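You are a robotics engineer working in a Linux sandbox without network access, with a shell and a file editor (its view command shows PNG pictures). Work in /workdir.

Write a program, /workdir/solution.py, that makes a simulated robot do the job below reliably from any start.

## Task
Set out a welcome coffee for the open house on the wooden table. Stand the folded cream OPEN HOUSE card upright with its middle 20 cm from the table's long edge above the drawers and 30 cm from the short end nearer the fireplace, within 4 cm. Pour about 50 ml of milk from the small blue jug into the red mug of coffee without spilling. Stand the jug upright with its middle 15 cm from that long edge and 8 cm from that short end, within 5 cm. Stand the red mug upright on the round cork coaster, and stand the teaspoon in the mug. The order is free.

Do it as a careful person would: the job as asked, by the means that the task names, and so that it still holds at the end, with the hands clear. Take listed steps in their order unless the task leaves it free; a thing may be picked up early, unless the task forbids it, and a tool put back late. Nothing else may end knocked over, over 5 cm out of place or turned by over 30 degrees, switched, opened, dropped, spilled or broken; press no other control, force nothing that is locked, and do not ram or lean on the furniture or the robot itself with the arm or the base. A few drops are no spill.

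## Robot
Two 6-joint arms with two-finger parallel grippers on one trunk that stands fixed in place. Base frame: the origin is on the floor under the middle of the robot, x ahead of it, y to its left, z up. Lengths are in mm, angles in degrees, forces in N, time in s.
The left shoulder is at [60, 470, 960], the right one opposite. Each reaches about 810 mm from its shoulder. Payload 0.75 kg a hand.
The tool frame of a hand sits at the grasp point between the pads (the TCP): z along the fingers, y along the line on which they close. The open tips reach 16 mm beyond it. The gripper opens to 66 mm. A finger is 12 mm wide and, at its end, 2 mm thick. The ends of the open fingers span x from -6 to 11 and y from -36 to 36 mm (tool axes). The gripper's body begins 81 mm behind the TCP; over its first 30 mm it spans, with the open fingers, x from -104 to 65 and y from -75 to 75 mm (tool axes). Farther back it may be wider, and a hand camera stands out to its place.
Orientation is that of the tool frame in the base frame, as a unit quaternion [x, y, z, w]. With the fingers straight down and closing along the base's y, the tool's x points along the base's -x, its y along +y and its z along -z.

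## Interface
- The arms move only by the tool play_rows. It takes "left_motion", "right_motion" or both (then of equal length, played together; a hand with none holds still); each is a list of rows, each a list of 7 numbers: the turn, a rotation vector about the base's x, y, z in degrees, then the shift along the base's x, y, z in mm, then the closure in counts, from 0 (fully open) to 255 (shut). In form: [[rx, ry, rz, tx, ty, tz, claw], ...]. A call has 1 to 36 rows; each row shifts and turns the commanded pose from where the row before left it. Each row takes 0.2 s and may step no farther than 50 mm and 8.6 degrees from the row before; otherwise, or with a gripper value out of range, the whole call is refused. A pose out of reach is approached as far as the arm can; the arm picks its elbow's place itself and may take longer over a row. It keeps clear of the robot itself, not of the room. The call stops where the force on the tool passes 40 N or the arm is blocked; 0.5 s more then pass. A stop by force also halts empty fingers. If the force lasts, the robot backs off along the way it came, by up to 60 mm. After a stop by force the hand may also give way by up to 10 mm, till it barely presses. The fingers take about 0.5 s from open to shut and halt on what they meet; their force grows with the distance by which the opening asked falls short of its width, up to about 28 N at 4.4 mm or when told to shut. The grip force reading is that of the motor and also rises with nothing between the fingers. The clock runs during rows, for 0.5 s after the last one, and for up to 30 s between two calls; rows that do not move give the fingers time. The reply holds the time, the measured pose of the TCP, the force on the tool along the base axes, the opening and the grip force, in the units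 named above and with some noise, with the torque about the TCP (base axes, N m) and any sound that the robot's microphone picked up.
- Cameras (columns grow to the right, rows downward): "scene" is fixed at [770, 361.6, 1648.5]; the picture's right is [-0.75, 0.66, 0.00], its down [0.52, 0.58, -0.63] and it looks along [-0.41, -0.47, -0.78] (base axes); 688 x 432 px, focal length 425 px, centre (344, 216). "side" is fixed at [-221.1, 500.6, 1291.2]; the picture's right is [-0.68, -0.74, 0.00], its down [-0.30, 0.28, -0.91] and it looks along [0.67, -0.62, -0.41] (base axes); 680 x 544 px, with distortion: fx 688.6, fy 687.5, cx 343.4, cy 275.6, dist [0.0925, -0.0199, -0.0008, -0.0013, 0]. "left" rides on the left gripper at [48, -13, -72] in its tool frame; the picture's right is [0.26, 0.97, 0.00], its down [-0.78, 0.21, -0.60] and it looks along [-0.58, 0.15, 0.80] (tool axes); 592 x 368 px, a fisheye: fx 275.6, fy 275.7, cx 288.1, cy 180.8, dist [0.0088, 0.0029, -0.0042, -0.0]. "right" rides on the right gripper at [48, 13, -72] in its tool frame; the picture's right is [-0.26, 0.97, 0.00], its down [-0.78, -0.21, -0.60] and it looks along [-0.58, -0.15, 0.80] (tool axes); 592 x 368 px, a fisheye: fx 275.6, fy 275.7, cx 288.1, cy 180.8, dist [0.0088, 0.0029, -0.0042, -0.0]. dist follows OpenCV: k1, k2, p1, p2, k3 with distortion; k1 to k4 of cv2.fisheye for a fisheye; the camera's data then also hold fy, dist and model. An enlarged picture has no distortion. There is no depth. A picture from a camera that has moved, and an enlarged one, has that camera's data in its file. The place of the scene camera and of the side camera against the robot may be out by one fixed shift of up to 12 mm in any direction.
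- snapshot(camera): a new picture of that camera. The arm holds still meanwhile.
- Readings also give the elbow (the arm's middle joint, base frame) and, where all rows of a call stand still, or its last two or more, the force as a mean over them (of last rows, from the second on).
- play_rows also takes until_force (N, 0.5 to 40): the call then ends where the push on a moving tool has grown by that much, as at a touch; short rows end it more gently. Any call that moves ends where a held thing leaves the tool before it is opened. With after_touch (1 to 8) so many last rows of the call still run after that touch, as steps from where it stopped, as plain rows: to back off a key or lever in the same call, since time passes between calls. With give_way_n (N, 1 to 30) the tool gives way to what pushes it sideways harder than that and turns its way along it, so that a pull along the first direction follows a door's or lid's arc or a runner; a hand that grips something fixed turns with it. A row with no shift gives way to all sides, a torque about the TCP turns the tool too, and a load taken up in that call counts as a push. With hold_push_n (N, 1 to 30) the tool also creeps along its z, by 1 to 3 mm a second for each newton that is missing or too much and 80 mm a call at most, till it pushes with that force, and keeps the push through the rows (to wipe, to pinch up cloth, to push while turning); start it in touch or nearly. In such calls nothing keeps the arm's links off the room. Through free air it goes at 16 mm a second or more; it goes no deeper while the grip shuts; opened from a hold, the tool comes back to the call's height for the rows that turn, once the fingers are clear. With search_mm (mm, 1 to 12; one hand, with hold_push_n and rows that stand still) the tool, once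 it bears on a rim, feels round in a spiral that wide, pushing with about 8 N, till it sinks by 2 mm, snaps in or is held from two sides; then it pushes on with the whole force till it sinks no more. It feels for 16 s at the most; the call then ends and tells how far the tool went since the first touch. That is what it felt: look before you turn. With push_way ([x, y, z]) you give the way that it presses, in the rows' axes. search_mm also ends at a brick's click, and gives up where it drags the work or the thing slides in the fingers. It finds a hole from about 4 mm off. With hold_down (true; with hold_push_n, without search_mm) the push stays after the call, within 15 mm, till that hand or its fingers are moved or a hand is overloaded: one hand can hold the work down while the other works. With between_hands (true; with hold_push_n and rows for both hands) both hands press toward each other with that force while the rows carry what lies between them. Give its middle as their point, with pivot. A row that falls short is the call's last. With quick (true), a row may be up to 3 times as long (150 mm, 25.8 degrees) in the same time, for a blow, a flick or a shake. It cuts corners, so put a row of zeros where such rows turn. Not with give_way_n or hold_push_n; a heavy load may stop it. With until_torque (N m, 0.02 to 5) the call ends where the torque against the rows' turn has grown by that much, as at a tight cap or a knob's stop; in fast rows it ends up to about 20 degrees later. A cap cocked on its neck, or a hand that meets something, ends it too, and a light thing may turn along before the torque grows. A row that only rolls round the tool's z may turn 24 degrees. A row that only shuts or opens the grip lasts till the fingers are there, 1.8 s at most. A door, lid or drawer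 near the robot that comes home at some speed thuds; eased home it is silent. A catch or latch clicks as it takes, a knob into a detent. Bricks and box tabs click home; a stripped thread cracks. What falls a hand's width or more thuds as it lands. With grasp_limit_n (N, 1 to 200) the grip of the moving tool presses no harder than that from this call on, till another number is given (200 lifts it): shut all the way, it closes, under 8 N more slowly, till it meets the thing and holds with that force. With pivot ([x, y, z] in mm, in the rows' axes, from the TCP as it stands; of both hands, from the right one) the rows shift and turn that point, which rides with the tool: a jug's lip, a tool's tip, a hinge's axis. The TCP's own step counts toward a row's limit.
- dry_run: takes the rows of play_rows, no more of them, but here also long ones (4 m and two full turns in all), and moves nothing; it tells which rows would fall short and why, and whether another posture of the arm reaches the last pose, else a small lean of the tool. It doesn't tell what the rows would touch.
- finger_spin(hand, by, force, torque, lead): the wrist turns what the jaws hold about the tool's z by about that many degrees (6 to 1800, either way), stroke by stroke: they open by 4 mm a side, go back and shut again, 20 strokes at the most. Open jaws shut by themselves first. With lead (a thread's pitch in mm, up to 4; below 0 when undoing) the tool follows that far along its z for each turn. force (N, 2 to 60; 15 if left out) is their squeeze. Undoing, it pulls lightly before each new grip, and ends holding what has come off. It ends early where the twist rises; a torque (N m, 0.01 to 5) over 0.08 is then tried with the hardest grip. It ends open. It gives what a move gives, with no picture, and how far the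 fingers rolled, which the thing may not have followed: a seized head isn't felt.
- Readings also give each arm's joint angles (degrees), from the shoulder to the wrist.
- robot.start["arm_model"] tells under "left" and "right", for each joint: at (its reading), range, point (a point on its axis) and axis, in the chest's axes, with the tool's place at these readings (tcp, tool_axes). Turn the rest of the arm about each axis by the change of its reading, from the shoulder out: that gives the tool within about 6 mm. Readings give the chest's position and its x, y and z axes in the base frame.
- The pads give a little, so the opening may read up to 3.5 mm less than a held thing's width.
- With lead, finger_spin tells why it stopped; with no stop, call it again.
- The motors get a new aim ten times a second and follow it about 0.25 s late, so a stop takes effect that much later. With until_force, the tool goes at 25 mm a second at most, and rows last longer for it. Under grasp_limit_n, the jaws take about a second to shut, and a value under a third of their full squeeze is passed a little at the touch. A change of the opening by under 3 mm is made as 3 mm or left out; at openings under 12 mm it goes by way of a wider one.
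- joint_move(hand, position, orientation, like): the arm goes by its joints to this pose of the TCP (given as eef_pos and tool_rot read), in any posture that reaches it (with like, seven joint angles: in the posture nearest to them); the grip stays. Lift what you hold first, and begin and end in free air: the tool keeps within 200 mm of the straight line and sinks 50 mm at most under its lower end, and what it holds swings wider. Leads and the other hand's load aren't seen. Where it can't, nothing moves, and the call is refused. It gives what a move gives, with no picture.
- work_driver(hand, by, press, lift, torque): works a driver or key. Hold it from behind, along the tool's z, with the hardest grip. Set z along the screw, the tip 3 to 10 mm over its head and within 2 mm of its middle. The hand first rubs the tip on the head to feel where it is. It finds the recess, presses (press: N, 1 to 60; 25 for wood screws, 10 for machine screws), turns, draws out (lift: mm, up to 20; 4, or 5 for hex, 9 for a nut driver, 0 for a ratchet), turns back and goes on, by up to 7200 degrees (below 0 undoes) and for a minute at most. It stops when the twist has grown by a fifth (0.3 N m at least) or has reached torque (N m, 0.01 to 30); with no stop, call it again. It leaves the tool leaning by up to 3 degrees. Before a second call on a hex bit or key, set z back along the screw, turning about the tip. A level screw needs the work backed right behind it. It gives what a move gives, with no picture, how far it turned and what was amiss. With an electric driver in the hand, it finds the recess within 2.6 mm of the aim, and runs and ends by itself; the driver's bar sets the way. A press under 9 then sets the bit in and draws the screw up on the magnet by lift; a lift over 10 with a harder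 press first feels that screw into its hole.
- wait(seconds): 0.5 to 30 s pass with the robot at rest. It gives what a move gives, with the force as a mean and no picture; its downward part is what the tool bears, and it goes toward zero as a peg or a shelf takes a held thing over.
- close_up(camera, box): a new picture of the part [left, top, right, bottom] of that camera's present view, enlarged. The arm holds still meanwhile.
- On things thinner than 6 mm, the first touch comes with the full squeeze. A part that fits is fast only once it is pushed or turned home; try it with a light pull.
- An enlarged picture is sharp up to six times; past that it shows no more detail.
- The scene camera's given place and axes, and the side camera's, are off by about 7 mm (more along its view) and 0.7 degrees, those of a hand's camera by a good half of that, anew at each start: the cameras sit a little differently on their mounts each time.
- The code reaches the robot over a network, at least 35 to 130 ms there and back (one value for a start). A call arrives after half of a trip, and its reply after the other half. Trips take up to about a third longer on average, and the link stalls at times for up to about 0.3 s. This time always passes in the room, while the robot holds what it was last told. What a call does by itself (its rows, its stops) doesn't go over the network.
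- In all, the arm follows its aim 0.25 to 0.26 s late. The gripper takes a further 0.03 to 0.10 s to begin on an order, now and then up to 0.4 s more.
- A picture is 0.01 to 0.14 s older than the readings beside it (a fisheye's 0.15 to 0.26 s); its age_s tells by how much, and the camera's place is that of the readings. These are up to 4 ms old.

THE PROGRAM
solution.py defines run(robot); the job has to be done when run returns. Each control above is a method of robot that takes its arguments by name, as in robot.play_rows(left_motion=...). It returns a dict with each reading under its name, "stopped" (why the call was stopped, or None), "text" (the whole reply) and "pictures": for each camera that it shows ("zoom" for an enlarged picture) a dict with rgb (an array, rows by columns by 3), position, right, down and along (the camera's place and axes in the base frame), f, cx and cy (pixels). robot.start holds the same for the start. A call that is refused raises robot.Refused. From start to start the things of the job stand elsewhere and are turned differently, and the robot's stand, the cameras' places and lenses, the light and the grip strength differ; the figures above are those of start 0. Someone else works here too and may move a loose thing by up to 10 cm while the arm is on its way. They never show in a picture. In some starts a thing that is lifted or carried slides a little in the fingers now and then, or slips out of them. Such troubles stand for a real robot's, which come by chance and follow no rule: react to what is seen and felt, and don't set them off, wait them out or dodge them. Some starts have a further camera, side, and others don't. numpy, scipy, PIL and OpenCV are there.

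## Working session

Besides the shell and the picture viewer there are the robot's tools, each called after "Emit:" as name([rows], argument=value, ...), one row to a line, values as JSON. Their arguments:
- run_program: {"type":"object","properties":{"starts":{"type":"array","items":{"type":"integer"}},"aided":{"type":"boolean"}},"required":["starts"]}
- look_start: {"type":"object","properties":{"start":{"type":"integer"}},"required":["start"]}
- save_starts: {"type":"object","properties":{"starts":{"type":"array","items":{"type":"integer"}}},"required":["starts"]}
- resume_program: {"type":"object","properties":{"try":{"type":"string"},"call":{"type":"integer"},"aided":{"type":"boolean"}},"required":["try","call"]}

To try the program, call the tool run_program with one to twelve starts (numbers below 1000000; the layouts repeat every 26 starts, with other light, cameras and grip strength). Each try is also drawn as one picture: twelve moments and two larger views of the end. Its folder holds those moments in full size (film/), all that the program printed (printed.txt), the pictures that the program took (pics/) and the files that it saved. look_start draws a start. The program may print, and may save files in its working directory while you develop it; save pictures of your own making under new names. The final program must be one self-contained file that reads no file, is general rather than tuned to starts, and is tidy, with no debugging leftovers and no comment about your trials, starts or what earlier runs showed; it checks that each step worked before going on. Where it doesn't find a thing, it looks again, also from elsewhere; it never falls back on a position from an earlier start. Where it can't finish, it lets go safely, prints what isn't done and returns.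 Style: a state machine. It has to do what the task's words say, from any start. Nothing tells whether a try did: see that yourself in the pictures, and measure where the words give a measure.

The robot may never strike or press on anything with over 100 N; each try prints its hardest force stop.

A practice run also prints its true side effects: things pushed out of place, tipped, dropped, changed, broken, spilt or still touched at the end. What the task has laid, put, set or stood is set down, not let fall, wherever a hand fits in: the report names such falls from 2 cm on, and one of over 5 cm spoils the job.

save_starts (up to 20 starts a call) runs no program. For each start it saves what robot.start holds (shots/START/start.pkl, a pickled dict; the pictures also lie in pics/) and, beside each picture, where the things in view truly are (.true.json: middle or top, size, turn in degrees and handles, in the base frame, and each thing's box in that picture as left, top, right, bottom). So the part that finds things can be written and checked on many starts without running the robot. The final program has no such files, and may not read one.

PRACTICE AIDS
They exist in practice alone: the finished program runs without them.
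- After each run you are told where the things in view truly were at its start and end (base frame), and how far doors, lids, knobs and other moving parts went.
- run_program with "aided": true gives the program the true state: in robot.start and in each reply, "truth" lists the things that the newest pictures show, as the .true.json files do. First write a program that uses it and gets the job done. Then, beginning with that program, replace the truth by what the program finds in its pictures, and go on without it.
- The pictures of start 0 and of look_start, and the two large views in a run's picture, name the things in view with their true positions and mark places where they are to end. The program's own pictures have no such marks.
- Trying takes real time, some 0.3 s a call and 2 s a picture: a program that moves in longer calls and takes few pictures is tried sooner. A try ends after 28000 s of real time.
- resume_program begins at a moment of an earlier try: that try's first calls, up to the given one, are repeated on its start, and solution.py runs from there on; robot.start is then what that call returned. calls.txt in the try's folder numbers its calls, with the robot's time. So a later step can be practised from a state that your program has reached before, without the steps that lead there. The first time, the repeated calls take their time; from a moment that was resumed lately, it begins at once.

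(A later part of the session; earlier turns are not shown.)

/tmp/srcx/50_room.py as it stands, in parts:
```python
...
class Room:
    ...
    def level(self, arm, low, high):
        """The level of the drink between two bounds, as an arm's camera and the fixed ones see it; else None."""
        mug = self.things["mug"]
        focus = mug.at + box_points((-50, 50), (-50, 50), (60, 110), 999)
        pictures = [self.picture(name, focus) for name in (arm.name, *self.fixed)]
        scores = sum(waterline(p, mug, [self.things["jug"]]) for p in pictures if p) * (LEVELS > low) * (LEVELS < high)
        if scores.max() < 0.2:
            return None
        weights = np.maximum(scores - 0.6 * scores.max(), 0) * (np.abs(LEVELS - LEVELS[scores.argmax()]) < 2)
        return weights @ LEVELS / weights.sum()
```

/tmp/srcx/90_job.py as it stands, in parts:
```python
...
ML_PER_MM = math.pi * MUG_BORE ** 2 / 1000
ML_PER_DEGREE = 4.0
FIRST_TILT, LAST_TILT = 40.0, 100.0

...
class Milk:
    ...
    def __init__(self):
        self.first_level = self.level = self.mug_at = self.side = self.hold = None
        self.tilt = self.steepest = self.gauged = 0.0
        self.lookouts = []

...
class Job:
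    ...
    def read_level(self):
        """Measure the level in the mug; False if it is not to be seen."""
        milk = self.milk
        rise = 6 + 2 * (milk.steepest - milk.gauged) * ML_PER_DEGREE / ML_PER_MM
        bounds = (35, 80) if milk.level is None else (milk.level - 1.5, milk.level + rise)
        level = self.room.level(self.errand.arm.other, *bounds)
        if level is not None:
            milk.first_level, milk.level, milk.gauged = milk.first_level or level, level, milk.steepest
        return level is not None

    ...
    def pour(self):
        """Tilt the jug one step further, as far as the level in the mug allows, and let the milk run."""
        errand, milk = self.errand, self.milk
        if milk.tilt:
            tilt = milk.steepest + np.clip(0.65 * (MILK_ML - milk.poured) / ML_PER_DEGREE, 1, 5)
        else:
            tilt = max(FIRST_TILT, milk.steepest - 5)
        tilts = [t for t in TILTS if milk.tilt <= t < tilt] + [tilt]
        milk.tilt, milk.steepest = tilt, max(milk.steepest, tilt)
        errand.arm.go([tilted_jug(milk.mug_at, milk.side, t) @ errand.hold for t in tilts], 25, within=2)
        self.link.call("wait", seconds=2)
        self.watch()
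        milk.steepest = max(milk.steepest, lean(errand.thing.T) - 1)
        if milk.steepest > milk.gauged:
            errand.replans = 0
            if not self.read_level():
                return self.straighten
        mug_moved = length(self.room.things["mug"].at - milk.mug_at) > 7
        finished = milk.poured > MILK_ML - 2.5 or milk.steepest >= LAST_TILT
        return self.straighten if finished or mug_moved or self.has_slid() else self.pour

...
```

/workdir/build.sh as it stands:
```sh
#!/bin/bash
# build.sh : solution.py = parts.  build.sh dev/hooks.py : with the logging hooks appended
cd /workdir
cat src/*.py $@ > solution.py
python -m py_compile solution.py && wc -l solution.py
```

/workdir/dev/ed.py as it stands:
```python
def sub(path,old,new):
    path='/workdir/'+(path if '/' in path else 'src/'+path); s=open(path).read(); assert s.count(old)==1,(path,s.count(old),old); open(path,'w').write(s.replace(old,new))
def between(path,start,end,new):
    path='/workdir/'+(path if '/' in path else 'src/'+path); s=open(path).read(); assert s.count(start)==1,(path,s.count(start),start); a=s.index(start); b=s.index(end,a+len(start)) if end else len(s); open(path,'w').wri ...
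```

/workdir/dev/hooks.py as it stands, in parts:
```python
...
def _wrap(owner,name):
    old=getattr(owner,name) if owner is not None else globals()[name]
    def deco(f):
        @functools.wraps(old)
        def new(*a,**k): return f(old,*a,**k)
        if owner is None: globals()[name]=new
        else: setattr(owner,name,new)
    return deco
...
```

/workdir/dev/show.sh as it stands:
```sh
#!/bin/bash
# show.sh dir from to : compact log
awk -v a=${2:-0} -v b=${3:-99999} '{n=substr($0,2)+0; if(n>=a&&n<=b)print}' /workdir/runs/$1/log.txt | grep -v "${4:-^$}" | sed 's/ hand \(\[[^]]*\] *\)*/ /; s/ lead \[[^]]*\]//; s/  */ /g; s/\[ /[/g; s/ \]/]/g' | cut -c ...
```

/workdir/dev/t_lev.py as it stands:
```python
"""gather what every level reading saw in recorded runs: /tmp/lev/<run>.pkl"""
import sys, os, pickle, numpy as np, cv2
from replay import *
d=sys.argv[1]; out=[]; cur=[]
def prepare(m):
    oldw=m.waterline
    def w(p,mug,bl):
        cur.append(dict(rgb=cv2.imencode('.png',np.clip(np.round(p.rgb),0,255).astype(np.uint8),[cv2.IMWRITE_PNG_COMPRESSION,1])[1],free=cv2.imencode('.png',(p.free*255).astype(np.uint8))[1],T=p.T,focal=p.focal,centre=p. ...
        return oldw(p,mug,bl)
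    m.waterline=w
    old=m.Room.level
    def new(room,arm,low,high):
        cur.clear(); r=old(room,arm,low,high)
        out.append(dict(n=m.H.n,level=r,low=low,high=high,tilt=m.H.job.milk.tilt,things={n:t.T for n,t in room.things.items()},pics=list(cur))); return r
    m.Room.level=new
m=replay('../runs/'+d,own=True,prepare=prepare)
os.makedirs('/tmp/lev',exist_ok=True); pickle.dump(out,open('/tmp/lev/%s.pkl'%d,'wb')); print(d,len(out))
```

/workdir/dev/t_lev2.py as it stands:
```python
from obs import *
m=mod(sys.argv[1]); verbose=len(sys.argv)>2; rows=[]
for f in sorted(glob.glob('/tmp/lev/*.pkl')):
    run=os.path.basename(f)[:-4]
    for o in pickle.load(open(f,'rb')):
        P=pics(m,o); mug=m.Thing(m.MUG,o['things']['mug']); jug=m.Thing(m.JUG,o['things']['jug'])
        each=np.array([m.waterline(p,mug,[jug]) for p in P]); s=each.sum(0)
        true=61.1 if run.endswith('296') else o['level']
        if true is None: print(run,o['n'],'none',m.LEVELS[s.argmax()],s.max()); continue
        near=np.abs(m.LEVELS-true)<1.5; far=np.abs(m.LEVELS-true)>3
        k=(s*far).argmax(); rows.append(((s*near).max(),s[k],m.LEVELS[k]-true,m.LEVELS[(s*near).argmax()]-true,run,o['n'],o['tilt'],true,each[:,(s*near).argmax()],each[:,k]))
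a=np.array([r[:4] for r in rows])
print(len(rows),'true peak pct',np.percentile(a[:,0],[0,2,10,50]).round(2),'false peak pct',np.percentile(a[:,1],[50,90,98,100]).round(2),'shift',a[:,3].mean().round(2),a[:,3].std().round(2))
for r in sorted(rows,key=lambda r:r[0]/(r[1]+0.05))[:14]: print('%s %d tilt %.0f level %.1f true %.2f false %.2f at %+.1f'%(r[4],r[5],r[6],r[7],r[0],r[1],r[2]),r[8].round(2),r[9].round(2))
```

View /tmp/a.png

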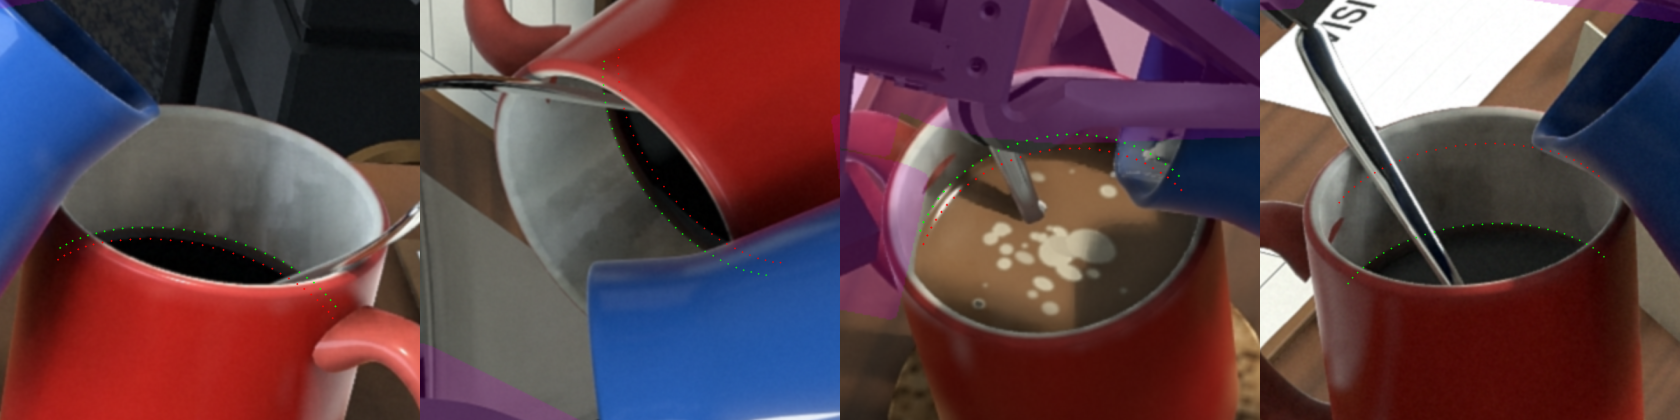

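```bash
cd /workdir/dev && cat > t_tmp.py <<'EOF'
from ed import *
sub('90_job.py',"FIRST_TILT, LAST_TILT = 40.0, 100.0","# Tilts of the jug: up to which nothing runs out, and at which it is empty.\nDRY_TILT, LAST_TILT = 35.0, 100.0")
sub('90_job.py',"        self.tilt = self.steepest = self.gauged = 0.0\n","        self.tilt, self.steepest, self.gauged = 0.0, DRY_TILT, DRY_TILT\n")
sub('90_job.py',"tilt = max(FIRST_TILT, milk.steepest - 5)","tilt = max(DRY_TILT + 5, milk.steepest - 5)")
between('90_job.py','''        """Measure the level in the mug; False if it is not to be seen."""''','''        level = self.room.level(''','''        """Measure the level in the mug; False if it is not to be seen. While the jug is upright and casts no shade
        in the mug, the reading may overrule earlier ones that were too high."""
        milk, bounds = self.milk, (35, 78)
        if milk.level is not None:
            rise = 6 + 2 * (milk.steepest - milk.gauged) * ML_PER_DEGREE / ML_PER_MM
            bounds = (milk.level if milk.tilt else milk.first_level) - 1.5, milk.level + rise
''')
sub('50_room.py',"if scores.max() < 0.2:","if scores.max() < 0.25:")
EOF
python t_tmp.py; cat /tmp/lev.out | grep -c start; sed -n '/def read_level/,/return level is not None/p' ../src/90_job.py; OMP_NUM_THREADS=1 python t_lev2.py /workdir/src | head -8
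```

```text
21
    def read_level(self):
        """Measure the level in the mug; False if it is not to be seen. While the jug is upright and casts no shade
        in the mug, the reading may overrule earlier ones that were too high."""
        milk, bounds = self.milk, (35, 78)
        if milk.level is not None:
            rise = 6 + 2 * (milk.steepest - milk.gauged) * ML_PER_DEGREE / ML_PER_MM
            bounds = (milk.level if milk.tilt else milk.first_level) - 1.5, milk.level + rise
        level = self.room.level(self.errand.arm.other, *bounds)
        if level is not None:
            milk.first_level, milk.level, milk.gauged = milk.first_level or level, level, milk.steepest
        return level is not None
211 true peak pct [0.3  0.48 0.71 1.31] false peak pct [0.2  0.33 0.45 0.5 ] shift -0.04 0.18
027_start296 531 tilt 40 level 61.1 true 0.30 false 0.13 at -4.6 [0.3 0.  0. ] [0.13 0.   0.  ]
024_start266 372 tilt 50 level 61.1 true 0.71 false 0.33 at -4.3 [0.71 0.   0.  ] [0.33 0.   0.  ]
024_start266 360 tilt 45 level 61.1 true 0.69 false 0.31 at -4.6 [0.69 0.   0.  ] [0.31 0.   0.  ]
024_start266 399 tilt 60 level 61.1 true 0.70 false 0.31 at -4.6 [0.7 0.  0. ] [0.31 0.   0.  ]
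024_start280 368 tilt 40 level 61.2 true 1.08 false 0.50 at -3.4 [0.38 0.39 0.3 ] [0.14 0.36 0.  ]
024_start266 384 tilt 55 level 61.1 true 0.73 false 0.32 at -4.6 [0.73 0.   0.  ] [0.32 0.   0.  ]
027_start291 506 tilt 45 level 61.1 true 0.54 false 0.22 at -5.3 [0.46 0.08 0.  ] [0.17 0.05 0.  ]
```

```bash
cd /workdir && cat > dev/noside.py <<'EOF'
@_wrap(None,'run')
def _(old,robot):
    robot.start['pictures'].pop('side',None); print('(side camera hidden)'); old(robot)
EOF
awk 'length>120{print FILENAME": "FNR}' src/*.py; ./build.sh dev/hooks.py dev/noside.py; pkill -f t_lev.py; pkill xargs
```

```text
2545 solution.py
```

Emit:
run_program(starts=[274,276,277,279,297,296])

```text
start 274: the program ran to its end; ended at 909 s after 616 calls; force stops 0; side effects: none; picture: runs/028_start274/film.png
truly, at the start (base frame, mm): open house sign middle [569.0, -89.0, 788.0], turned -25.0 degrees; milk jug middle [266.0, 226.0, 810.0], turned 44.0 degrees; mug middle [475.0, 4.0, 807.0], turned -125.0 degrees; coaster top [453.0, 198.0, 766.0], turned 45.0 degrees; teaspoon middle [431.0, 304.0, 767.0], turned 135.0 degrees; coffee mug top [485.0, 18.0, 767.0], turned -125.0 degrees; coaster middle [453.0, 198.0, 763.0], turned 45.0 degrees; sign-in sheet middle [603.0, 377.0, 763.0], its own corners [[428.0, 355.0, 763.0], [581.0, 202.0, 764.0], [779.0, 399.0, 764.0], [626.0, 552.0, 764.0]], 100% lying open
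truly, at the end (base frame, mm): open house sign middle [547.0, 120.0, 788.0], turned 0.0 degrees; milk jug middle [348.0, 232.0, 810.0], turned -121.0 degrees; mug middle [471.0, 197.0, 813.0], turned -1.0 degrees; coaster top [453.0, 198.0, 766.0], turned 45.0 degrees; teaspoon middle [460.0, 203.0, 830.0], turned -132.0 degrees; coffee mug top [453.0, 197.0, 773.0], turned -1.0 degrees
truly, parts that move: clipboard clip turns from -6 (shut) to 28 (open) degrees: -4.5 at the start, -4.5 to -4.5 on the way, -4.5 at the end; ink pad lid turns from 0 (shut) to 178 (open) degrees: 178 at the start, 178 to 178 on the way, 178 at the end; red zero key slides from 0 (shut) to 6 (open) mm: -0 at the start, -0 to -0 on the way, -0 at the end; tens wheel turns from -10 (shut) to 334 (open) degrees: -0 at the start, -0 to -0 on the way, -0 at the end; left table drawer slides from 0 (shut) to 330 (open) mm: 0 at the start, 0 to 0 on the way, 0 at the end; count key slides from 0 (shut) to 6 (open) mm: -0 at the start, -0 to -0 on the way, -0 at the end; ones wheel turns from -10 (shut) to 334 (open) degrees: -0 at the start, -0 to -0 on the way, -0 at the end; left number wheel turns from 0 (shut) to 360 (open) degrees: 0 at the start, 0 to 0 on the way, 0 at the end
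(side camera hidden)
carry: the right arm was stopped: stopped in row 10 (right hand): the held thing left the tool; the commanded pose is now the measured one
carry: the left arm was stopped: stopped in row 1 (left hand): the held thing left the tool; the commanded pose is now the measured one
the jug has slid in the fingers
The coffee is set out (51 ml of milk poured)

start 276: the program ran to its end; ended at 867 s after 650 calls; force stops 0; side effects: none; picture: runs/028_start276/film.png
truly, at the start (base frame, mm): open house sign middle [583.0, 20.0, 788.0], turned -111.0 degrees; milk jug middle [270.0, 182.0, 810.0], turned -149.0 degrees; mug middle [377.0, 69.0, 807.0], turned 127.0 degrees; coaster top [453.0, 198.0, 766.0], turned 45.0 degrees; teaspoon middle [431.0, 304.0, 767.0], turned 135.0 degrees; coffee mug top [387.0, 55.0, 767.0], turned 127.0 degrees; coaster middle [453.0, 198.0, 763.0], turned 45.0 degrees
truly, at the end (base frame, mm): open house sign middle [545.0, 121.0, 788.0], turned -89.0 degrees; milk jug middle [346.0, 233.0, 810.0], turned -119.0 degrees; mug middle [464.0, 210.0, 813.0], turned 45.0 degrees; coaster top [453.0, 198.0, 766.0], turned 45.0 degrees; teaspoon middle [440.0, 205.0, 832.0], turned -33.0 degrees; coffee mug top [451.0, 197.0, 773.0], turned 45.0 degrees
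truly, parts that move: clipboard clip turns from -6 (shut) to 28 (open) degrees: -4.5 at the start, -4.5 to -4.5 on the way, -4.5 at the end; red zero key slides from 0 (shut) to 6 (open) mm: -0 at the start, -0 to -0 on the way, -0 at the end; left table drawer slides from 0 (shut) to 330 (open) mm: 0 at the start, 0 to 0 on the way, 0 at the end; ink pad lid turns from 0 (shut) to 178 (open) degrees: 178 at the start, 178 to 178 on the way, 178 at the end; count key slides from 0 (shut) to 6 (open) mm: -0 at the start, -0 to -0 on the way, -0 at the end; key box lid turns from 0 (shut) to 110 (open) degrees: -0 at the start, -0 to -0 on the way, -0 at the end; left number wheel turns from 0 (shut) to 360 (open) degrees: 0 at the start, 0 to 0 on the way, 0 at the end; middle number wheel turns from 0 (shut) to 360 (open) degrees: 0 at the start, 0 to 0 on the way, 0 at the end
(side camera hidden)
things are not where they were
The coffee is set out (51 ml of milk poured)

start 277: the program ran to its end; ended at 778 s after 536 calls; force stops 0; side effects: none; picture: runs/028_start277/film.png
truly, at the start (base frame, mm): open house sign middle [487.0, -23.0, 788.0], turned -145.0 degrees; milk jug middle [302.0, 200.0, 810.0], turned 45.0 degrees; mug middle [376.0, 88.0, 807.0], turned -30.0 degrees; coaster top [453.0, 198.0, 766.0], turned 45.0 degrees; teaspoon middle [431.0, 304.0, 767.0], turned 135.0 degrees; coffee mug top [361.0, 98.0, 767.0], turned -30.0 degrees; coaster middle [453.0, 198.0, 763.0], turned 45.0 degrees
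truly, at the end (base frame, mm): open house sign middle [549.0, 114.0, 788.0], turned -29.0 degrees; milk jug middle [352.0, 234.0, 810.0], turned -120.0 degrees; mug middle [470.0, 195.0, 813.0], turned -1.0 degrees; coaster top [453.0, 198.0, 766.0], turned 45.0 degrees; teaspoon middle [463.0, 193.0, 831.0], turned -173.0 degrees; coffee mug top [452.0, 195.0, 773.0], turned -1.0 degrees; sign-in sheet middle [603.0, 377.0, 763.0], its own corners [[428.0, 355.0, 763.0], [581.0, 202.0, 764.0], [779.0, 399.0, 764.0], [626.0, 552.0, 764.0]], 100% lying open
truly, parts that move: left table drawer slides from 0 (shut) to 330 (open) mm: 0 at the start, 0 to 0 on the way, 0 at the end; clipboard clip turns from -6 (shut) to 28 (open) degrees: -4.5 at the start, -4.5 to -4.5 on the way, -4.5 at the end; ink pad lid turns from 0 (shut) to 178 (open) degrees: 178 at the start, 178 to 178 on the way, 178 at the end; red zero key slides from 0 (shut) to 6 (open) mm: -0 at the start, -0 to -0 on the way, -0 at the end; middle number wheel turns from 0 (shut) to 360 (open) degrees: 0 at the start, 0 to 0 on the way, 0 at the end; right number wheel turns from 0 (shut) to 360 (open) degrees: 0 at the start, 0 to 0 on the way, 0 at the end; count key slides from 0 (shut) to 6 (open) mm: -0 at the start, -0 to -0 on the way, -0 at the end; left number wheel turns from 0 (shut) to 360 (open) degrees: 0 at the start, 0 to 0 on the way, 0 at the end
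(side camera hidden)
The coffee is set out (49 ml of milk poured)

start 279: the program ran to its end; ended at 657 s after 476 calls; force stops 0; side effects: none; picture: runs/028_start279/film.png
truly, at the start (base frame, mm): open house sign middle [600.0, -28.0, 788.0], turned -173.0 degrees; milk jug middle [256.0, 206.0, 810.0], turned 37.0 degrees; mug middle [326.0, 123.0, 807.0], turned 53.0 degrees; coaster top [453.0, 198.0, 766.0], turned 45.0 degrees; teaspoon middle [431.0, 304.0, 767.0], turned 135.0 degrees; coffee mug top [315.0, 109.0, 767.0], turned 53.0 degrees; coaster middle [453.0, 198.0, 763.0], turned 45.0 degrees
truly, at the end (base frame, mm): open house sign middle [545.0, 120.0, 788.0], turned -179.0 degrees; milk jug middle [349.0, 232.0, 810.0], turned -119.0 degrees; mug middle [468.0, 208.0, 813.0], turned 46.0 degrees; coaster top [453.0, 198.0, 766.0], turned 45.0 degrees; teaspoon middle [462.0, 203.0, 831.0], turned -136.0 degrees; coffee mug top [455.0, 195.0, 773.0], turned 46.0 degrees
truly, parts that move: clipboard clip turns from -6 (shut) to 28 (open) degrees: -4.5 at the start, -4.5 to -4.5 on the way, -4.5 at the end; left table drawer slides from 0 (shut) to 330 (open) mm: 0 at the start, 0 to 0 on the way, 0 at the end; ink pad lid turns from 0 (shut) to 178 (open) degrees: 178 at the start, 178 to 178 on the way, 178 at the end; red zero key slides from 0 (shut) to 6 (open) mm: -0 at the start, -0 to -0 on the way, -0 at the end; count key slides from 0 (shut) to 6 (open) mm: -0 at the start, -0 to -0 on the way, -0 at the end; tens wheel turns from -10 (shut) to 334 (open) degrees: -0 at the start, -0 to -0 on the way, -0 at the end; left number wheel turns from 0 (shut) to 360 (open) degrees: 0 at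 the start, 0 to 0 on the way, 0 at the end; ones wheel turns from -10 (shut) to 334 (open) degrees: -0 at the start, -0 to -0 on the way, -0 at the end
(side camera hidden)
The coffee is set out (48 ml of milk poured)

start 297: the program ran to its end; ended at 619 s after 483 calls; force stops 1, the hardest at 46 N; side effects: none; picture: runs/028_start297/film.png
truly, at the start (base frame, mm): open house sign middle [323.0, -362.0, 788.0], turned -177.0 degrees; milk jug middle [356.0, -56.0, 810.0], turned 13.0 degrees; mug middle [341.0, -188.0, 807.0], turned -107.0 degrees; coaster top [460.0, -180.0, 766.0], turned 0.0 degrees; teaspoon middle [520.0, -90.0, 767.0], turned 90.0 degrees; coffee mug top [346.0, -171.0, 767.0], turned -107.0 degrees; coaster middle [460.0, -180.0, 763.0], turned 0.0 degrees; visitor card middle [600.0, -390.0, 760.0], its own corners [[562.0, -327.0, 760.0], [562.0, -454.0, 760.0], [638.0, -454.0, 760.0], [638.0, -327.0, 760.0]], 100% lying open
truly, at the end (base frame, mm): open house sign middle [441.0, -307.0, 788.0], turned -165.0 degrees; milk jug middle [412.0, -74.0, 810.0], turned 135.0 degrees; mug middle [455.0, -198.0, 813.0], turned -105.0 degrees; coaster top [460.0, -180.0, 766.0], turned 0.0 degrees; teaspoon middle [463.0, -189.0, 830.0], turned 93.0 degrees; coffee mug top [460.0, -180.0, 773.0], turned -105.0 degrees; red zero key middle [569.0, -559.0, 783.0], slid to -0.0 (shut 0.0, open 6.0); count key middle [569.0, -592.0, 783.0], slid to -0.0 (shut 0.0, open 6.0); tens wheel middle [611.0, -572.0, 792.0], turned to -0.0 degrees (shut -10.0, open 334.0); ones wheel middle [611.0, -587.0, 792.0], turned to -0.0 degrees (shut -10.0, open 334.0); visitor counter middle [592.0, -580.0, 785.0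], turned 0.0 degrees; left number wheel middle [579.0, -681.0, 790.0], turned to 0.0 degrees (shut 0.0, open 360.0); middle number wheel middle [579.0, -700.0, 790.0], turned to 0.0 degrees (shut 0.0, open 360.0); pen middle [630.0, -495.0, 765.0], turned 4.0 degrees; visitor card middle [600.0, -390.0, 760.0], its own corners [[562.0, -327.0, 760.0], [562.0, -454.0, 760.0], [638.0, -454.0, 760.0], [638.0, -327.0, 760.0]], 100% lying open
truly, parts that move: red zero key slides from 0 (shut) to 6 (open) mm: -0 at the start, -0 to -0 on the way, -0 at the end; count key slides from 0 (shut) to 6 (open) mm: -0 at the start, -0 to -0 on the way, -0 at the end; tens wheel turns from -10 (shut) to 334 (open) degrees: -0 at the start, -0 to -0 on the way, -0 at the end; ones wheel turns from -10 (shut) to 334 (open) degrees: -0 at the start, -0 to -0 on the way, -0 at the end; middle number wheel turns from 0 (shut) to 360 (open) degrees: 0 at the start, 0 to 0 on the way, 0 at the end; right number wheel turns from 0 (shut) to 360 (open) degrees: 0 at the start, 0 to 0 on the way, 0 at the end; left number wheel turns from 0 (shut) to 360 (open) degrees: 0 at the start, 0 to 0 on the way, 0 at the end; left table drawer slides from 0 (shut) to 330 (open) mm: 0 at the start, 0 to 0 on the way, 0 at the end
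(side camera hidden)
things are not where they were
things are not where they were
carry: the right arm was stopped: stopped in row 7 (right hand): the held thing left the tool; the commanded pose is now the measured one
lower: the right arm was stopped: stopped in row 8 (right hand): the force on the tool passed its limit at 46 N (the readings are from after the stop); the commanded pose is now the measured one
carry: the right arm was stopped: stopped in row 4 (right hand): the held thing left the tool; the commanded pose is now the measured one
The coffee is set out (49 ml of milk poured)

start 296: the program ran to its end; ended at 797 s after 609 calls; force stops 0; side effects: none; picture: runs/028_start296/film.png
truly, at the start (base frame, mm): open house sign middle [496.0, -23.0, 788.0], turned 44.0 degrees; milk jug middle [269.0, 182.0, 810.0], turned 132.0 degrees; mug middle [395.0, 64.0, 807.0], turned 83.0 degrees; coaster top [453.0, 198.0, 766.0], turned 45.0 degrees; teaspoon middle [431.0, 304.0, 767.0], turned 135.0 degrees; coffee mug top [392.0, 46.0, 767.0], turned 83.0 degrees; coaster middle [453.0, 198.0, 763.0], turned 45.0 degrees; sign-in sheet middle [603.0, 377.0, 763.0], its own corners [[428.0, 355.0, 763.0], [581.0, 202.0, 764.0], [779.0, 399.0, 764.0], [626.0, 552.0, 764.0]], 100% lying open; clipboard middle [615.0, 389.0, 769.0], turned 45.0 degrees
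truly, at the end (base frame, mm): open house sign middle [546.0, 119.0, 788.0], turned 106.0 degrees; milk jug middle [348.0, 230.0, 810.0], turned -118.0 degrees; mug middle [459.0, 213.0, 813.0], turned 76.0 degrees; coaster top [453.0, 197.0, 766.0], turned 45.0 degrees; teaspoon middle [466.0, 196.0, 831.0], turned -178.0 degrees; coffee mug top [455.0, 196.0, 773.0], turned 76.0 degrees
truly, parts that move: left table drawer slides from 0 (shut) to 330 (open) mm: 0 at the start, 0 to 0 on the way, 0 at the end; clipboard clip turns from -6 (shut) to 28 (open) degrees: -4.5 at the start, -4.5 to -4.5 on the way, -4.5 at the end; red zero key slides from 0 (shut) to 6 (open) mm: -0 at the start, -0 to -0 on the way, -0 at the end; count key slides from 0 (shut) to 6 (open) mm: -0 at the start, -0 to -0 on the way, -0 at the end; tens wheel turns from -10 (shut) to 334 (open) degrees: -0 at the start, -0 to -0 on the way, -0 at the end; ones wheel turns from -10 (shut) to 334 (open) degrees: -0 at the start, -0 to -0 on the way, -0 at the end; ink pad lid turns from 0 (shut) to 178 (open) degrees: 178 at the start, 178 to 178 on the way, 178 at the end; left number wheel turns from 0 (shut) to 360 (open) degrees: 0 at the start, 0 to 0 on the way, 0 at the end
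(side camera hidden)
The coffee is set out (51 ml of milk poured)
```

```bash
cd /workdir && grep -a -n "REPLY\|TROUBLE\|put_down\|errand" runs/028_start297/log.txt | cut -c1-150; N=$(grep -a "passed its limit" runs/028_start297/log.txt | head -1 | sed 's/^\[ *\([0-9]*\).*/\1/'); dev/show.sh 028_start297 $((N-25)) $((N+35)) 'XXX'
```

```text
29:[ 58   114]   errand spoon right aim hand lean 20 at [101.9   0.   15.6] leeway 20 move 6 0 s
68:[107   199]   errand card right aim hand lean 0 at [ 3.2  0.  50. ] leeway 30 move 0 0 s
89:[130   223]   errand card right aim hand lean 0 at [ 3.2  0.  50. ] leeway 30 move 0 0 s
110:[153   246]   errand card right aim hand lean 0 at [ 3.2  0.  50. ] leeway 30 move 0 0 s
134:[188   286] REPLY play_rows stopped in row 7 (right hand): the held thing left the tool; the commanded pose is now the measured one [] 
135:[188   286] TROUBLE the right arm was stopped: stopped in row 7 (right hand): the held thing left the tool; the commanded pose is now the measured
149:[220   318] REPLY play_rows stopped in row 8 (right hand): the force on the tool passed its limit at 46 N (the readings are from after the stop); 
150:[220   318] TROUBLE the right arm was stopped: stopped in row 8 (right hand): the force on the tool passed its limit at 46 N (the readings are fro
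155:[225   322] REPLY play_rows stopped in row 4 (right hand): the held thing left the tool; the commanded pose is now the measured one [] 
156:[225   322] TROUBLE the right arm was stopped: stopped in row 4 (right hand): the held thing left the tool; the commanded pose is now the measured
170:[235   333]   errand mug right aim hand lean 0 at [-15.7 -33.7  90. ] leeway 48 move 17 1 s
210:[289   392]   errand jug right aim hand lean 0 at [19.6 20.6 90. ] leeway 21 move 13 2 s
[197 292] fit car+:0.2/0.3,0.1/0.2 coa+:0.9/0.9 jug+:0.8/0.9,1.0/1.0 mug+:0.0/0.1,0.3/0.3,0.0/0.0
[197 292] obs r HELD card slid [-0.3 0.2 -0. 0. 0.1 1.] lean 0.9 low 18.2 w 6.1 tips 3.7 
[199 294] go 2 calls, off [0.1 -0.1 -0.2 -0.2 0.1 0.5]
[202 295] fit car+:0.2/0.3,0.0/0.2 coa+:0.8/0.8 jug+:0.8/0.9,1.0/1.0 mug?:0.0/0.1,0.2/0.2,0.0/0.0
[202 295] obs r HELD card slid [-0.4 0.1 -0.1 0. 0.1 1.1] lean 0.4 low 18.7 w 6.1 tips 3.0 
[202 295] == lower card cpu 48
[208 303] go 6 calls, off [0. -0. -0.3 1. -0.4 0.6]
[219 316] go 11 calls, off [0.2 -1.1 0.2 3.2 1.2 8.9]
[220 318] REPLY play_rows stopped in row 8 (right hand): the force on the tool passed its limit at 46 N (the readings are from after the stop); the commanded pose is now the measured one [] 
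[220 318] TROUBLE the right arm was stopped: stopped in row 8 (right hand): the force on the tool passed its limit at 46 N (the readings are from after the stop); the commanded pose is now the measured one
[220 318] == recover card cpu 48
[224 320] fit car+:0.2/0.3,0.0/0.2 coa+:0.6/0.6 jug+:0.8/0.9,1.0/1.0 mug+:0.0/0.2,0.3/0.3,0.0/0.0
[224 320] obs r HELD card slid [0.1 0.5 -0.1 -0. -0.3 -0.7] lean 1.0 low 14.9 w 7.0 tips 3.8 
[224 320] == carry card cpu 48
[225 322] REPLY play_rows stopped in row 4 (right hand): the held thing left the tool; the commanded pose is now the measured one [] 
[225 322] TROUBLE the right arm was stopped: stopped in row 4 (right hand): the held thing left the tool; the commanded pose is now the measured one
[225 322] == recover card cpu 49
[225 322] == release card cpu 49
[227 324] fingers (40, 7) -> 40.0
[227 324] == withdraw card cpu 49
[228 327] go 1 calls, off [0.3 0. 0.1 -0.8 1.7 2.3]
[231 328] fit car!:0.2/0.8,0.4/1.3 coa+:0.6/0.6 jug+:0.5/0.6,1.0/1.0 mug?:0.0/0.0,0.0/0.0,0.0/0.0
[232 328] seek card True 0.26 -> 0.67 [0. -0. 2.8 -32. -8. -0.] lean 0.0 z 0.0
[233 328] fit car+:0.4/0.6,0.9/1.2 coa+:0.6/0.6 jug+:0.5/0.6,1.0/1.0 mug?:0.0/0.0,0.0/0.0,0.0/0.0
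[233 328] obs r 
[233 328] == inspect card cpu 50
[235 333] fit car+:0.0/0.0,0.6/0.9 coa+:1.0/1.0 jug+:0.9/1.0,1.0/1.0 mug+:0.7/1.0,1.0/1.0,0.8/1.0
[235 333] obs 
[235 333] == choose cpu 51
[235 333] errand mug right aim lean 0 at [-15.7 -33.7 90.] leeway 48 move 17 1 s
[235 333] == approach mug cpu 51
[236 335] fingers (26,) -> 26.1
[240 340] fit car+:0.9/1.0,0.6/0.9 coa+:1.3/1.3 jug+:0.9/1.1,1.8/1.9 mug+:1.4/1.8,1.6/1.6,1.6/2.0
[240 340] obs r 
[243 344] go 3 calls, off [0.2 0.1 0. -1. 0.4 0.1]
[246 345] fit car+:0.8/0.9,0.6/0.9 coa+:1.2/1.2 jug+:0.8/0.9,1.6/1.6 mug+:1.3/1.7,1.4/1.5,1.4/1.8
[246 345] obs r 
[251 352] go 5 calls, off [-0.1 -0.1 0.2 -0.3 -0.6 -0.3]
[254 353] fit car+:0.5/0.6,0.6/0.9 coa+:1.0/1.0 jug+:0.7/0.9,1.5/1.5 mug+:1.3/1.6,1.2/1.3,1.7/1.8
[254 353] obs r 
[254 353] == grasp mug cpu 52
[255 355] fingers (0, 200) -> 4.3
[255 355] == lift mug cpu 52
```

```bash
cd /workdir && N=$(grep -a "REPLY.*row 1 (left" runs/028_start274/log.txt | head -1 | sed 's/^\[ *\([0-9]*\).*/\1/'); dev/show.sh 028_start274 $((N-25)) $((N+30)) 'go '; for d in runs/028_*; do echo $d $(grep -a ' level ' $d/log.txt | sed 's/.*level \([0-9.None]*\) .*tilt \([0-9.]*\)/\2:\1/' | tr '\n' ' '); done
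```

```text
[252 443] fit car+:0.9/0.9,0.5/0.9 coa?:0.0/0.0 jug+:0.9/1.0,0.7/0.9 mug?:0.1/0.2,0.0/0.0,0.0/0.0
[252 443] obs l 
[258 448] fit car+:0.8/0.8,0.6/0.8 coa?:0.0/0.0 jug+:0.9/1.0,0.7/0.9 mug?:0.1/0.1,0.0/0.0,0.0/0.0
[258 448] obs l 
[258 448] == grasp card cpu 80
[259 452] fingers (0, 7) -> 17.2
[259 452] == lift card cpu 80
[264 456] fit car+:1.4/1.8,0.5/0.7 coa?:0.0/0.0 jug+:0.9/1.0,0.8/0.9 mug+:0.3/0.3,0.1/0.1,0.0/0.0
[264 456] obs l HELD card slid [1.5 0.2 0.5 -0.4 -1.5 2.1] lean 6.4 low 20.8 w 15.8 tips 2.8 
[264 456] == carry card cpu 80
[267 461] REPLY play_rows stopped in row 1 (left hand): the held thing left the tool; the commanded pose is now the measured one [] 
[267 461] TROUBLE the left arm was stopped: stopped in row 1 (left hand): the held thing left the tool; the commanded pose is now the measured one
[267 461] == recover card cpu 80
[267 461] == release card cpu 80
[269 463] fingers (40, 7) -> 39.9
[269 463] == withdraw card cpu 80
[273 467] fit car!:0.0/2.0,0.2/1.0 coa+:0.6/0.7 jug+:0.8/1.0,0.7/0.9 mug+:0.8/1.0,0.5/0.5,1.2/1.2
[274 467] seek card True 0.04 -> 1.09 [-0. 0. -1. -4. 24. 0.] lean 0.0 z 0.0
[275 467] fit car+:1.8/2.0,0.5/0.8 coa+:0.6/0.7 jug+:0.8/1.0,0.6/0.9 mug+:0.8/1.0,0.5/0.5,1.2/1.2
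[275 467] obs l 
[275 467] == inspect card cpu 82
[278 479] fit car+:1.0/1.0,0.0/0.0 coa+:0.4/0.5 jug+:0.8/1.0,0.6/0.9 mug+:0.6/1.0,0.6/1.0,1.0/1.0
[278 479] obs 
[278 479] == choose cpu 82
[278 479] errand card left aim lean 15 at [7.2 0. 48.6] leeway 16 move 12 6 s
[278 479] == approach card cpu 89
[279 487] fingers (40,) -> 39.9
[284 499] fit car+:1.7/2.0,0.6/0.9 coa+:0.6/0.7 jug+:0.8/1.0,0.7/0.9 mug+:0.6/0.8,0.1/0.2,1.1/1.1
[284 499] obs l 
[289 504] fit car+:1.5/1.8,0.6/0.9 coa+:0.5/0.6 jug+:0.8/1.0,0.6/0.9 mug+:0.4/0.6,0.0/0.2,0.8/0.8
[289 504] obs l 
runs/028_start274 0.0:61.32 0.0:61.28 40.0:61.33 45.0:61.24 50.1:61.18 55.1:61.42 60.1:62.03 65.1:69.58 67.9:73.14 68.9:74.34 0.0:74.11
runs/028_start276 0.0:61.16 40.0:60.83 45.0:60.89 50.0:60.79 55.0:60.57 60.0:60.93 65.0:69.25 67.9:72.02 69.1:73.04 70.1:73.5 0.0:74.02
runs/028_start277 0.0:60.99 40.0:60.6 45.0:60.72 50.0:60.99 55.0:60.96 60.0:64.07 65.0:70.36 67.1:73.04 0.0:73.43
runs/028_start279 0.0:61.42 40.0:61.04 45.0:61.09 50.0:61.14 55.7:61.23 60.7:63.34 65.7:69.02 68.9:73.77 0.0:73.63
runs/028_start296 0.0:61.13 40.0:61.13 45.0:60.9 50.0:60.91 55.0:60.91 60.0:64.8 65.0:71.77 66.3:73.72 0.0:73.97
runs/028_start297 0.0:60.93 40.0:60.84 45.0:60.81 50.0:60.8 55.0:60.94 60.0:61.54 65.0:66.75 69.4:72.09 70.4:73.07 0.0:73.42
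```

```bash
cd /workdir && dev/show.sh 028_start297 105 200 'XXX'; python -c "
import cv2,numpy as np,glob
ims=[cv2.imread('runs/028_start297/v%03d.jpg'%n) for n in (187,192,202,224) if glob.glob('runs/028_start297/v%03d.jpg'%n)]
print(len(ims), sorted(x[-7:-4] for x in glob.glob('runs/028_start297/v[12]??.jpg')))
w=max(i.shape[1] for i in ims)
im=np.vstack([np.pad(i,((0,0),(0,w-i.shape[1]),(0,0))) for i in ims]); print(im.shape)
cv2.imwrite('/tmp/a.png',im)"
```

```text
[105 196] fit car+:1.1/1.7,0.7/1.0 coa+:1.0/1.0 jug+:0.5/0.6,1.0/1.0 mug+:0.8/1.4,1.5/1.6,0.9/1.0
[105 196] dipped turn 25 slope 31 [79.1 9.] False
[105 196] obs r 
[105 196] == inspect spoon cpu 37
[107 199] fit car+:0.7/1.0,0.7/1.0 coa+:1.0/1.0 jug+:0.9/1.0,1.0/1.0 mug+:0.7/1.0,0.9/1.0,0.9/1.0
[107 199] obs 
[107 199] == choose cpu 37
[107 199] errand card right aim lean 0 at [3.2 0. 50.] leeway 30 move 0 0 s
[107 199] == approach card cpu 37
[108 201] fingers (40,) -> 40.0
[112 205] fit car+:0.7/1.2,0.9/1.6 coa+:1.0/1.0 jug+:0.9/1.0,1.0/1.0 mug+:1.0/1.3,1.0/1.0,1.0/1.1
[112 205] obs r 
[114 208] go 2 calls, off [0.2 0.1 0.1 0.9 -0.2 -0.2]
[117 209] fit car+:0.4/0.7,0.8/1.3 coa+:1.0/1.0 jug+:0.9/1.0,1.0/1.0 mug+:0.8/1.2,1.0/1.0,0.9/1.0
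[117 209] obs r 
[119 213] go 2 calls, off [-0.4 -0.1 -0.3 0.3 -0.2 0.6]
[122 214] fit car!:0.3/0.6,0.4/1.2 coa+:1.0/1.0 jug+:0.9/1.0,1.0/1.0 mug+:0.8/1.1,1.0/1.0,0.9/1.0
[123 214] seek card True 0.36 -> 0.39 [0.1 -0. 177.3 4. 0. -0.1] lean 0.0 z 0.0
[124 214] fit car!:0.3/1.2,0.3/0.6 coa+:1.0/1.0 jug+:0.9/1.0,1.0/1.0 mug+:0.8/1.1,0.9/1.0,0.9/1.0
[124 214] obs r missing {'card'}
[124 214] == withdraw card cpu 40
[125 219] go 1 calls, off [0.8 -0.7 0.3 2.2 1.7 7.]
[128 220] fit car+:0.8/1.3,1.0/1.6 coa+:1.0/1.0 jug+:0.9/1.0,1.0/1.0 mug+:1.0/1.4,1.0/1.0,1.1/1.1
[128 220] obs r 
[128 220] == inspect card cpu 40
[130 223] fit car+:0.7/1.0,0.7/1.0 coa+:1.0/1.0 jug+:0.9/1.0,1.0/1.0 mug+:0.7/1.0,0.9/1.0,0.9/1.0
[130 223] obs 
[130 223] == choose cpu 40
[130 223] errand card right aim lean 0 at [3.2 0. 50.] leeway 30 move 0 0 s
[130 223] == approach card cpu 40
[131 225] fingers (40,) -> 40.0
[135 229] fit car+:0.8/1.3,0.9/1.7 coa+:1.0/1.0 jug+:0.9/1.0,1.0/1.0 mug+:1.0/1.3,1.0/1.0,1.0/1.1
[135 229] obs r 
[137 232] go 2 calls, off [-0.2 0.1 0.3 -0.7 -0.6 0.1]
[140 233] fit car+:0.4/0.7,0.9/1.3 coa+:1.0/1.0 jug+:0.9/1.0,1.0/1.0 mug+:0.9/1.2,1.0/1.0,0.9/1.0
[140 233] obs r 
[142 236] go 2 calls, off [-0.1 -0.3 0. 0. 0.4 -0.9]
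[145 237] fit car!:0.3/0.6,0.4/1.2 coa+:1.0/1.0 jug+:0.9/1.0,1.0/1.0 mug+:0.8/1.1,0.9/1.0,0.9/1.0
[146 237] seek card True 0.37 -> 0.39 [0.1 -0. 177. 4. 0. -0.1] lean 0.0 z 0.0
[147 237] fit car!:0.4/1.2,0.3/0.6 coa+:1.0/1.0 jug+:0.9/1.0,1.0/1.0 mug+:0.8/1.1,0.9/1.0,0.8/1.0
[147 237] obs r missing {'card'}
[147 237] == withdraw card cpu 43
[148 242] go 1 calls, off [-0. 0.3 -0.1 0.3 -1. -0.8]
[151 243] fit car+:0.7/1.0,0.9/1.5 coa+:1.0/1.0 jug+:0.9/1.0,1.0/1.0 mug+:0.9/1.3,0.9/1.0,1.0/1.0
[151 243] obs r 
[151 243] == inspect card cpu 43
[153 246] fit car+:0.7/1.0,0.7/1.0 coa+:1.0/1.0 jug+:0.9/1.0,1.0/1.0 mug+:0.7/1.0,0.9/1.0,0.9/1.0
[153 246] obs 
[153 246] == choose cpu 43
[153 246] errand card right aim lean 0 at [3.2 0. 50.] leeway 30 move 0 0 s
[153 246] == approach card cpu 44
[154 248] fingers (40,) -> 40.0
[158 252] fit car+:0.7/1.2,1.0/1.7 coa+:1.0/1.0 jug+:0.9/1.0,1.0/1.0 mug+:1.0/1.3,0.9/1.0,1.0/1.0
[158 252] obs r 
[160 255] go 2 calls, off [-0.1 0.2 0. 0.4 0.3 0.2]
[163 256] fit car+:0.5/0.8,0.8/1.3 coa+:1.0/1.0 jug+:0.9/1.0,1.0/1.0 mug+:0.9/1.2,1.0/1.0,0.9/1.0
[163 256] obs r 
[169 264] go 6 calls, off [-0. -0.2 -0. 0.4 -0.3 -0.1]
[172 265] fit car!:0.3/0.6,0.4/1.2 coa+:1.0/1.0 jug+:0.9/1.0,1.0/1.0 mug+:0.8/1.1,1.0/1.0,0.9/1.0
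[173 265] seek card True 0.38 -> 0.40 [-0. -0.1 9.3 -0. -8. -0.1] lean 0.0 z 0.0
[174 265] fit car+:0.3/0.8,0.2/0.3 coa+:1.0/1.0 jug+:0.9/1.0,1.0/1.0 mug+:0.7/1.1,0.9/1.0,0.8/1.0
[174 265] obs r 
[176 271] go 2 calls, off [-0.1 0. 0.1 -0.9 -0.2 -0.5]
[176 271] == grasp card cpu 46
[177 274] fingers (0, 7) -> 17.7
[177 274] == lift card cpu 46
[179 277] go 2 calls, off [0.4 -0.3 0.3 0.9 0.7 1.1]
[182 278] fit car+:0.4/0.5,0.4/0.4 coa+:1.0/1.0 jug+:0.9/1.0,1.0/1.0 mug+:0.9/1.2,0.9/1.0,0.9/1.0
[182 278] obs r HELD card slid [-4.3 3.5 -0.6 -0.7 -0.8 -4.2] lean 5.8 low 23.6 w 17.7 tips 6.1 
[182 278] == carry card cpu 47
[184 282] go 2 calls, off [-0.2 0.1 0.1 -1. -1.4 -0.5]
[187 283] fit car+:0.4/0.5,0.4/0.5 coa+:1.0/1.0 jug+:0.9/1.0,1.0/1.0 mug+:0.8/1.0,1.0/1.0,0.0/0.0
[187 283] obs r HELD card slid [0.1 -1.4 0.3 0.6 -0.2 -1.3] lean 2.0 low 21.7 w 17.7 tips 6.6 
[188 286] REPLY play_rows stopped in row 7 (right hand): the held thing left the tool; the commanded pose is now the measured one [] 
[188 286] TROUBLE the right arm was stopped: stopped in row 7 (right hand): the held thing left the tool; the commanded pose is now the measured one
[188 286] == recover card cpu 47
[192 288] fit car+:0.2/0.3,0.1/0.3 coa+:1.2/1.2 jug+:0.9/1.0,1.0/1.0 mug+:0.0/0.2,0.3/0.3,0.0/0.0
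[192 288] obs r HELD card slid [1. 0.2 -0. 0.1 1.5 1.6] lean 0.7 low 18.9 w 6.1 tips 4.5 
[192 288] == carry card cpu 47
[194 291] go 2 calls, off [-0.2 0.4 0. -0.2 -0. -0.6]
[197 292] fit car+:0.2/0.3,0.1/0.2 coa+:0.9/0.9 jug+:0.8/0.9,1.0/1.0 mug+:0.0/0.1,0.3/0.3,0.0/0.0
[197 292] obs r HELD card slid [-0.3 0.2 -0. 0. 0.1 1.] lean 0.9 low 18.2 w 6.1 tips 3.7 
[199 294] go 2 calls, off [0.1 -0.1 -0.2 -0.2 0.1 0.5]
4 ['100', '105', '107', '112', '117', '124', '128', '130', '135', '140', '147', '151', '153', '158', '163', '174', '182', '187', '192', '197', '202', '224', '233', '235', '240', '246', '254', '261', '267', '272', '282', '287', '289', '294']
(1728, 1280, 3)
```

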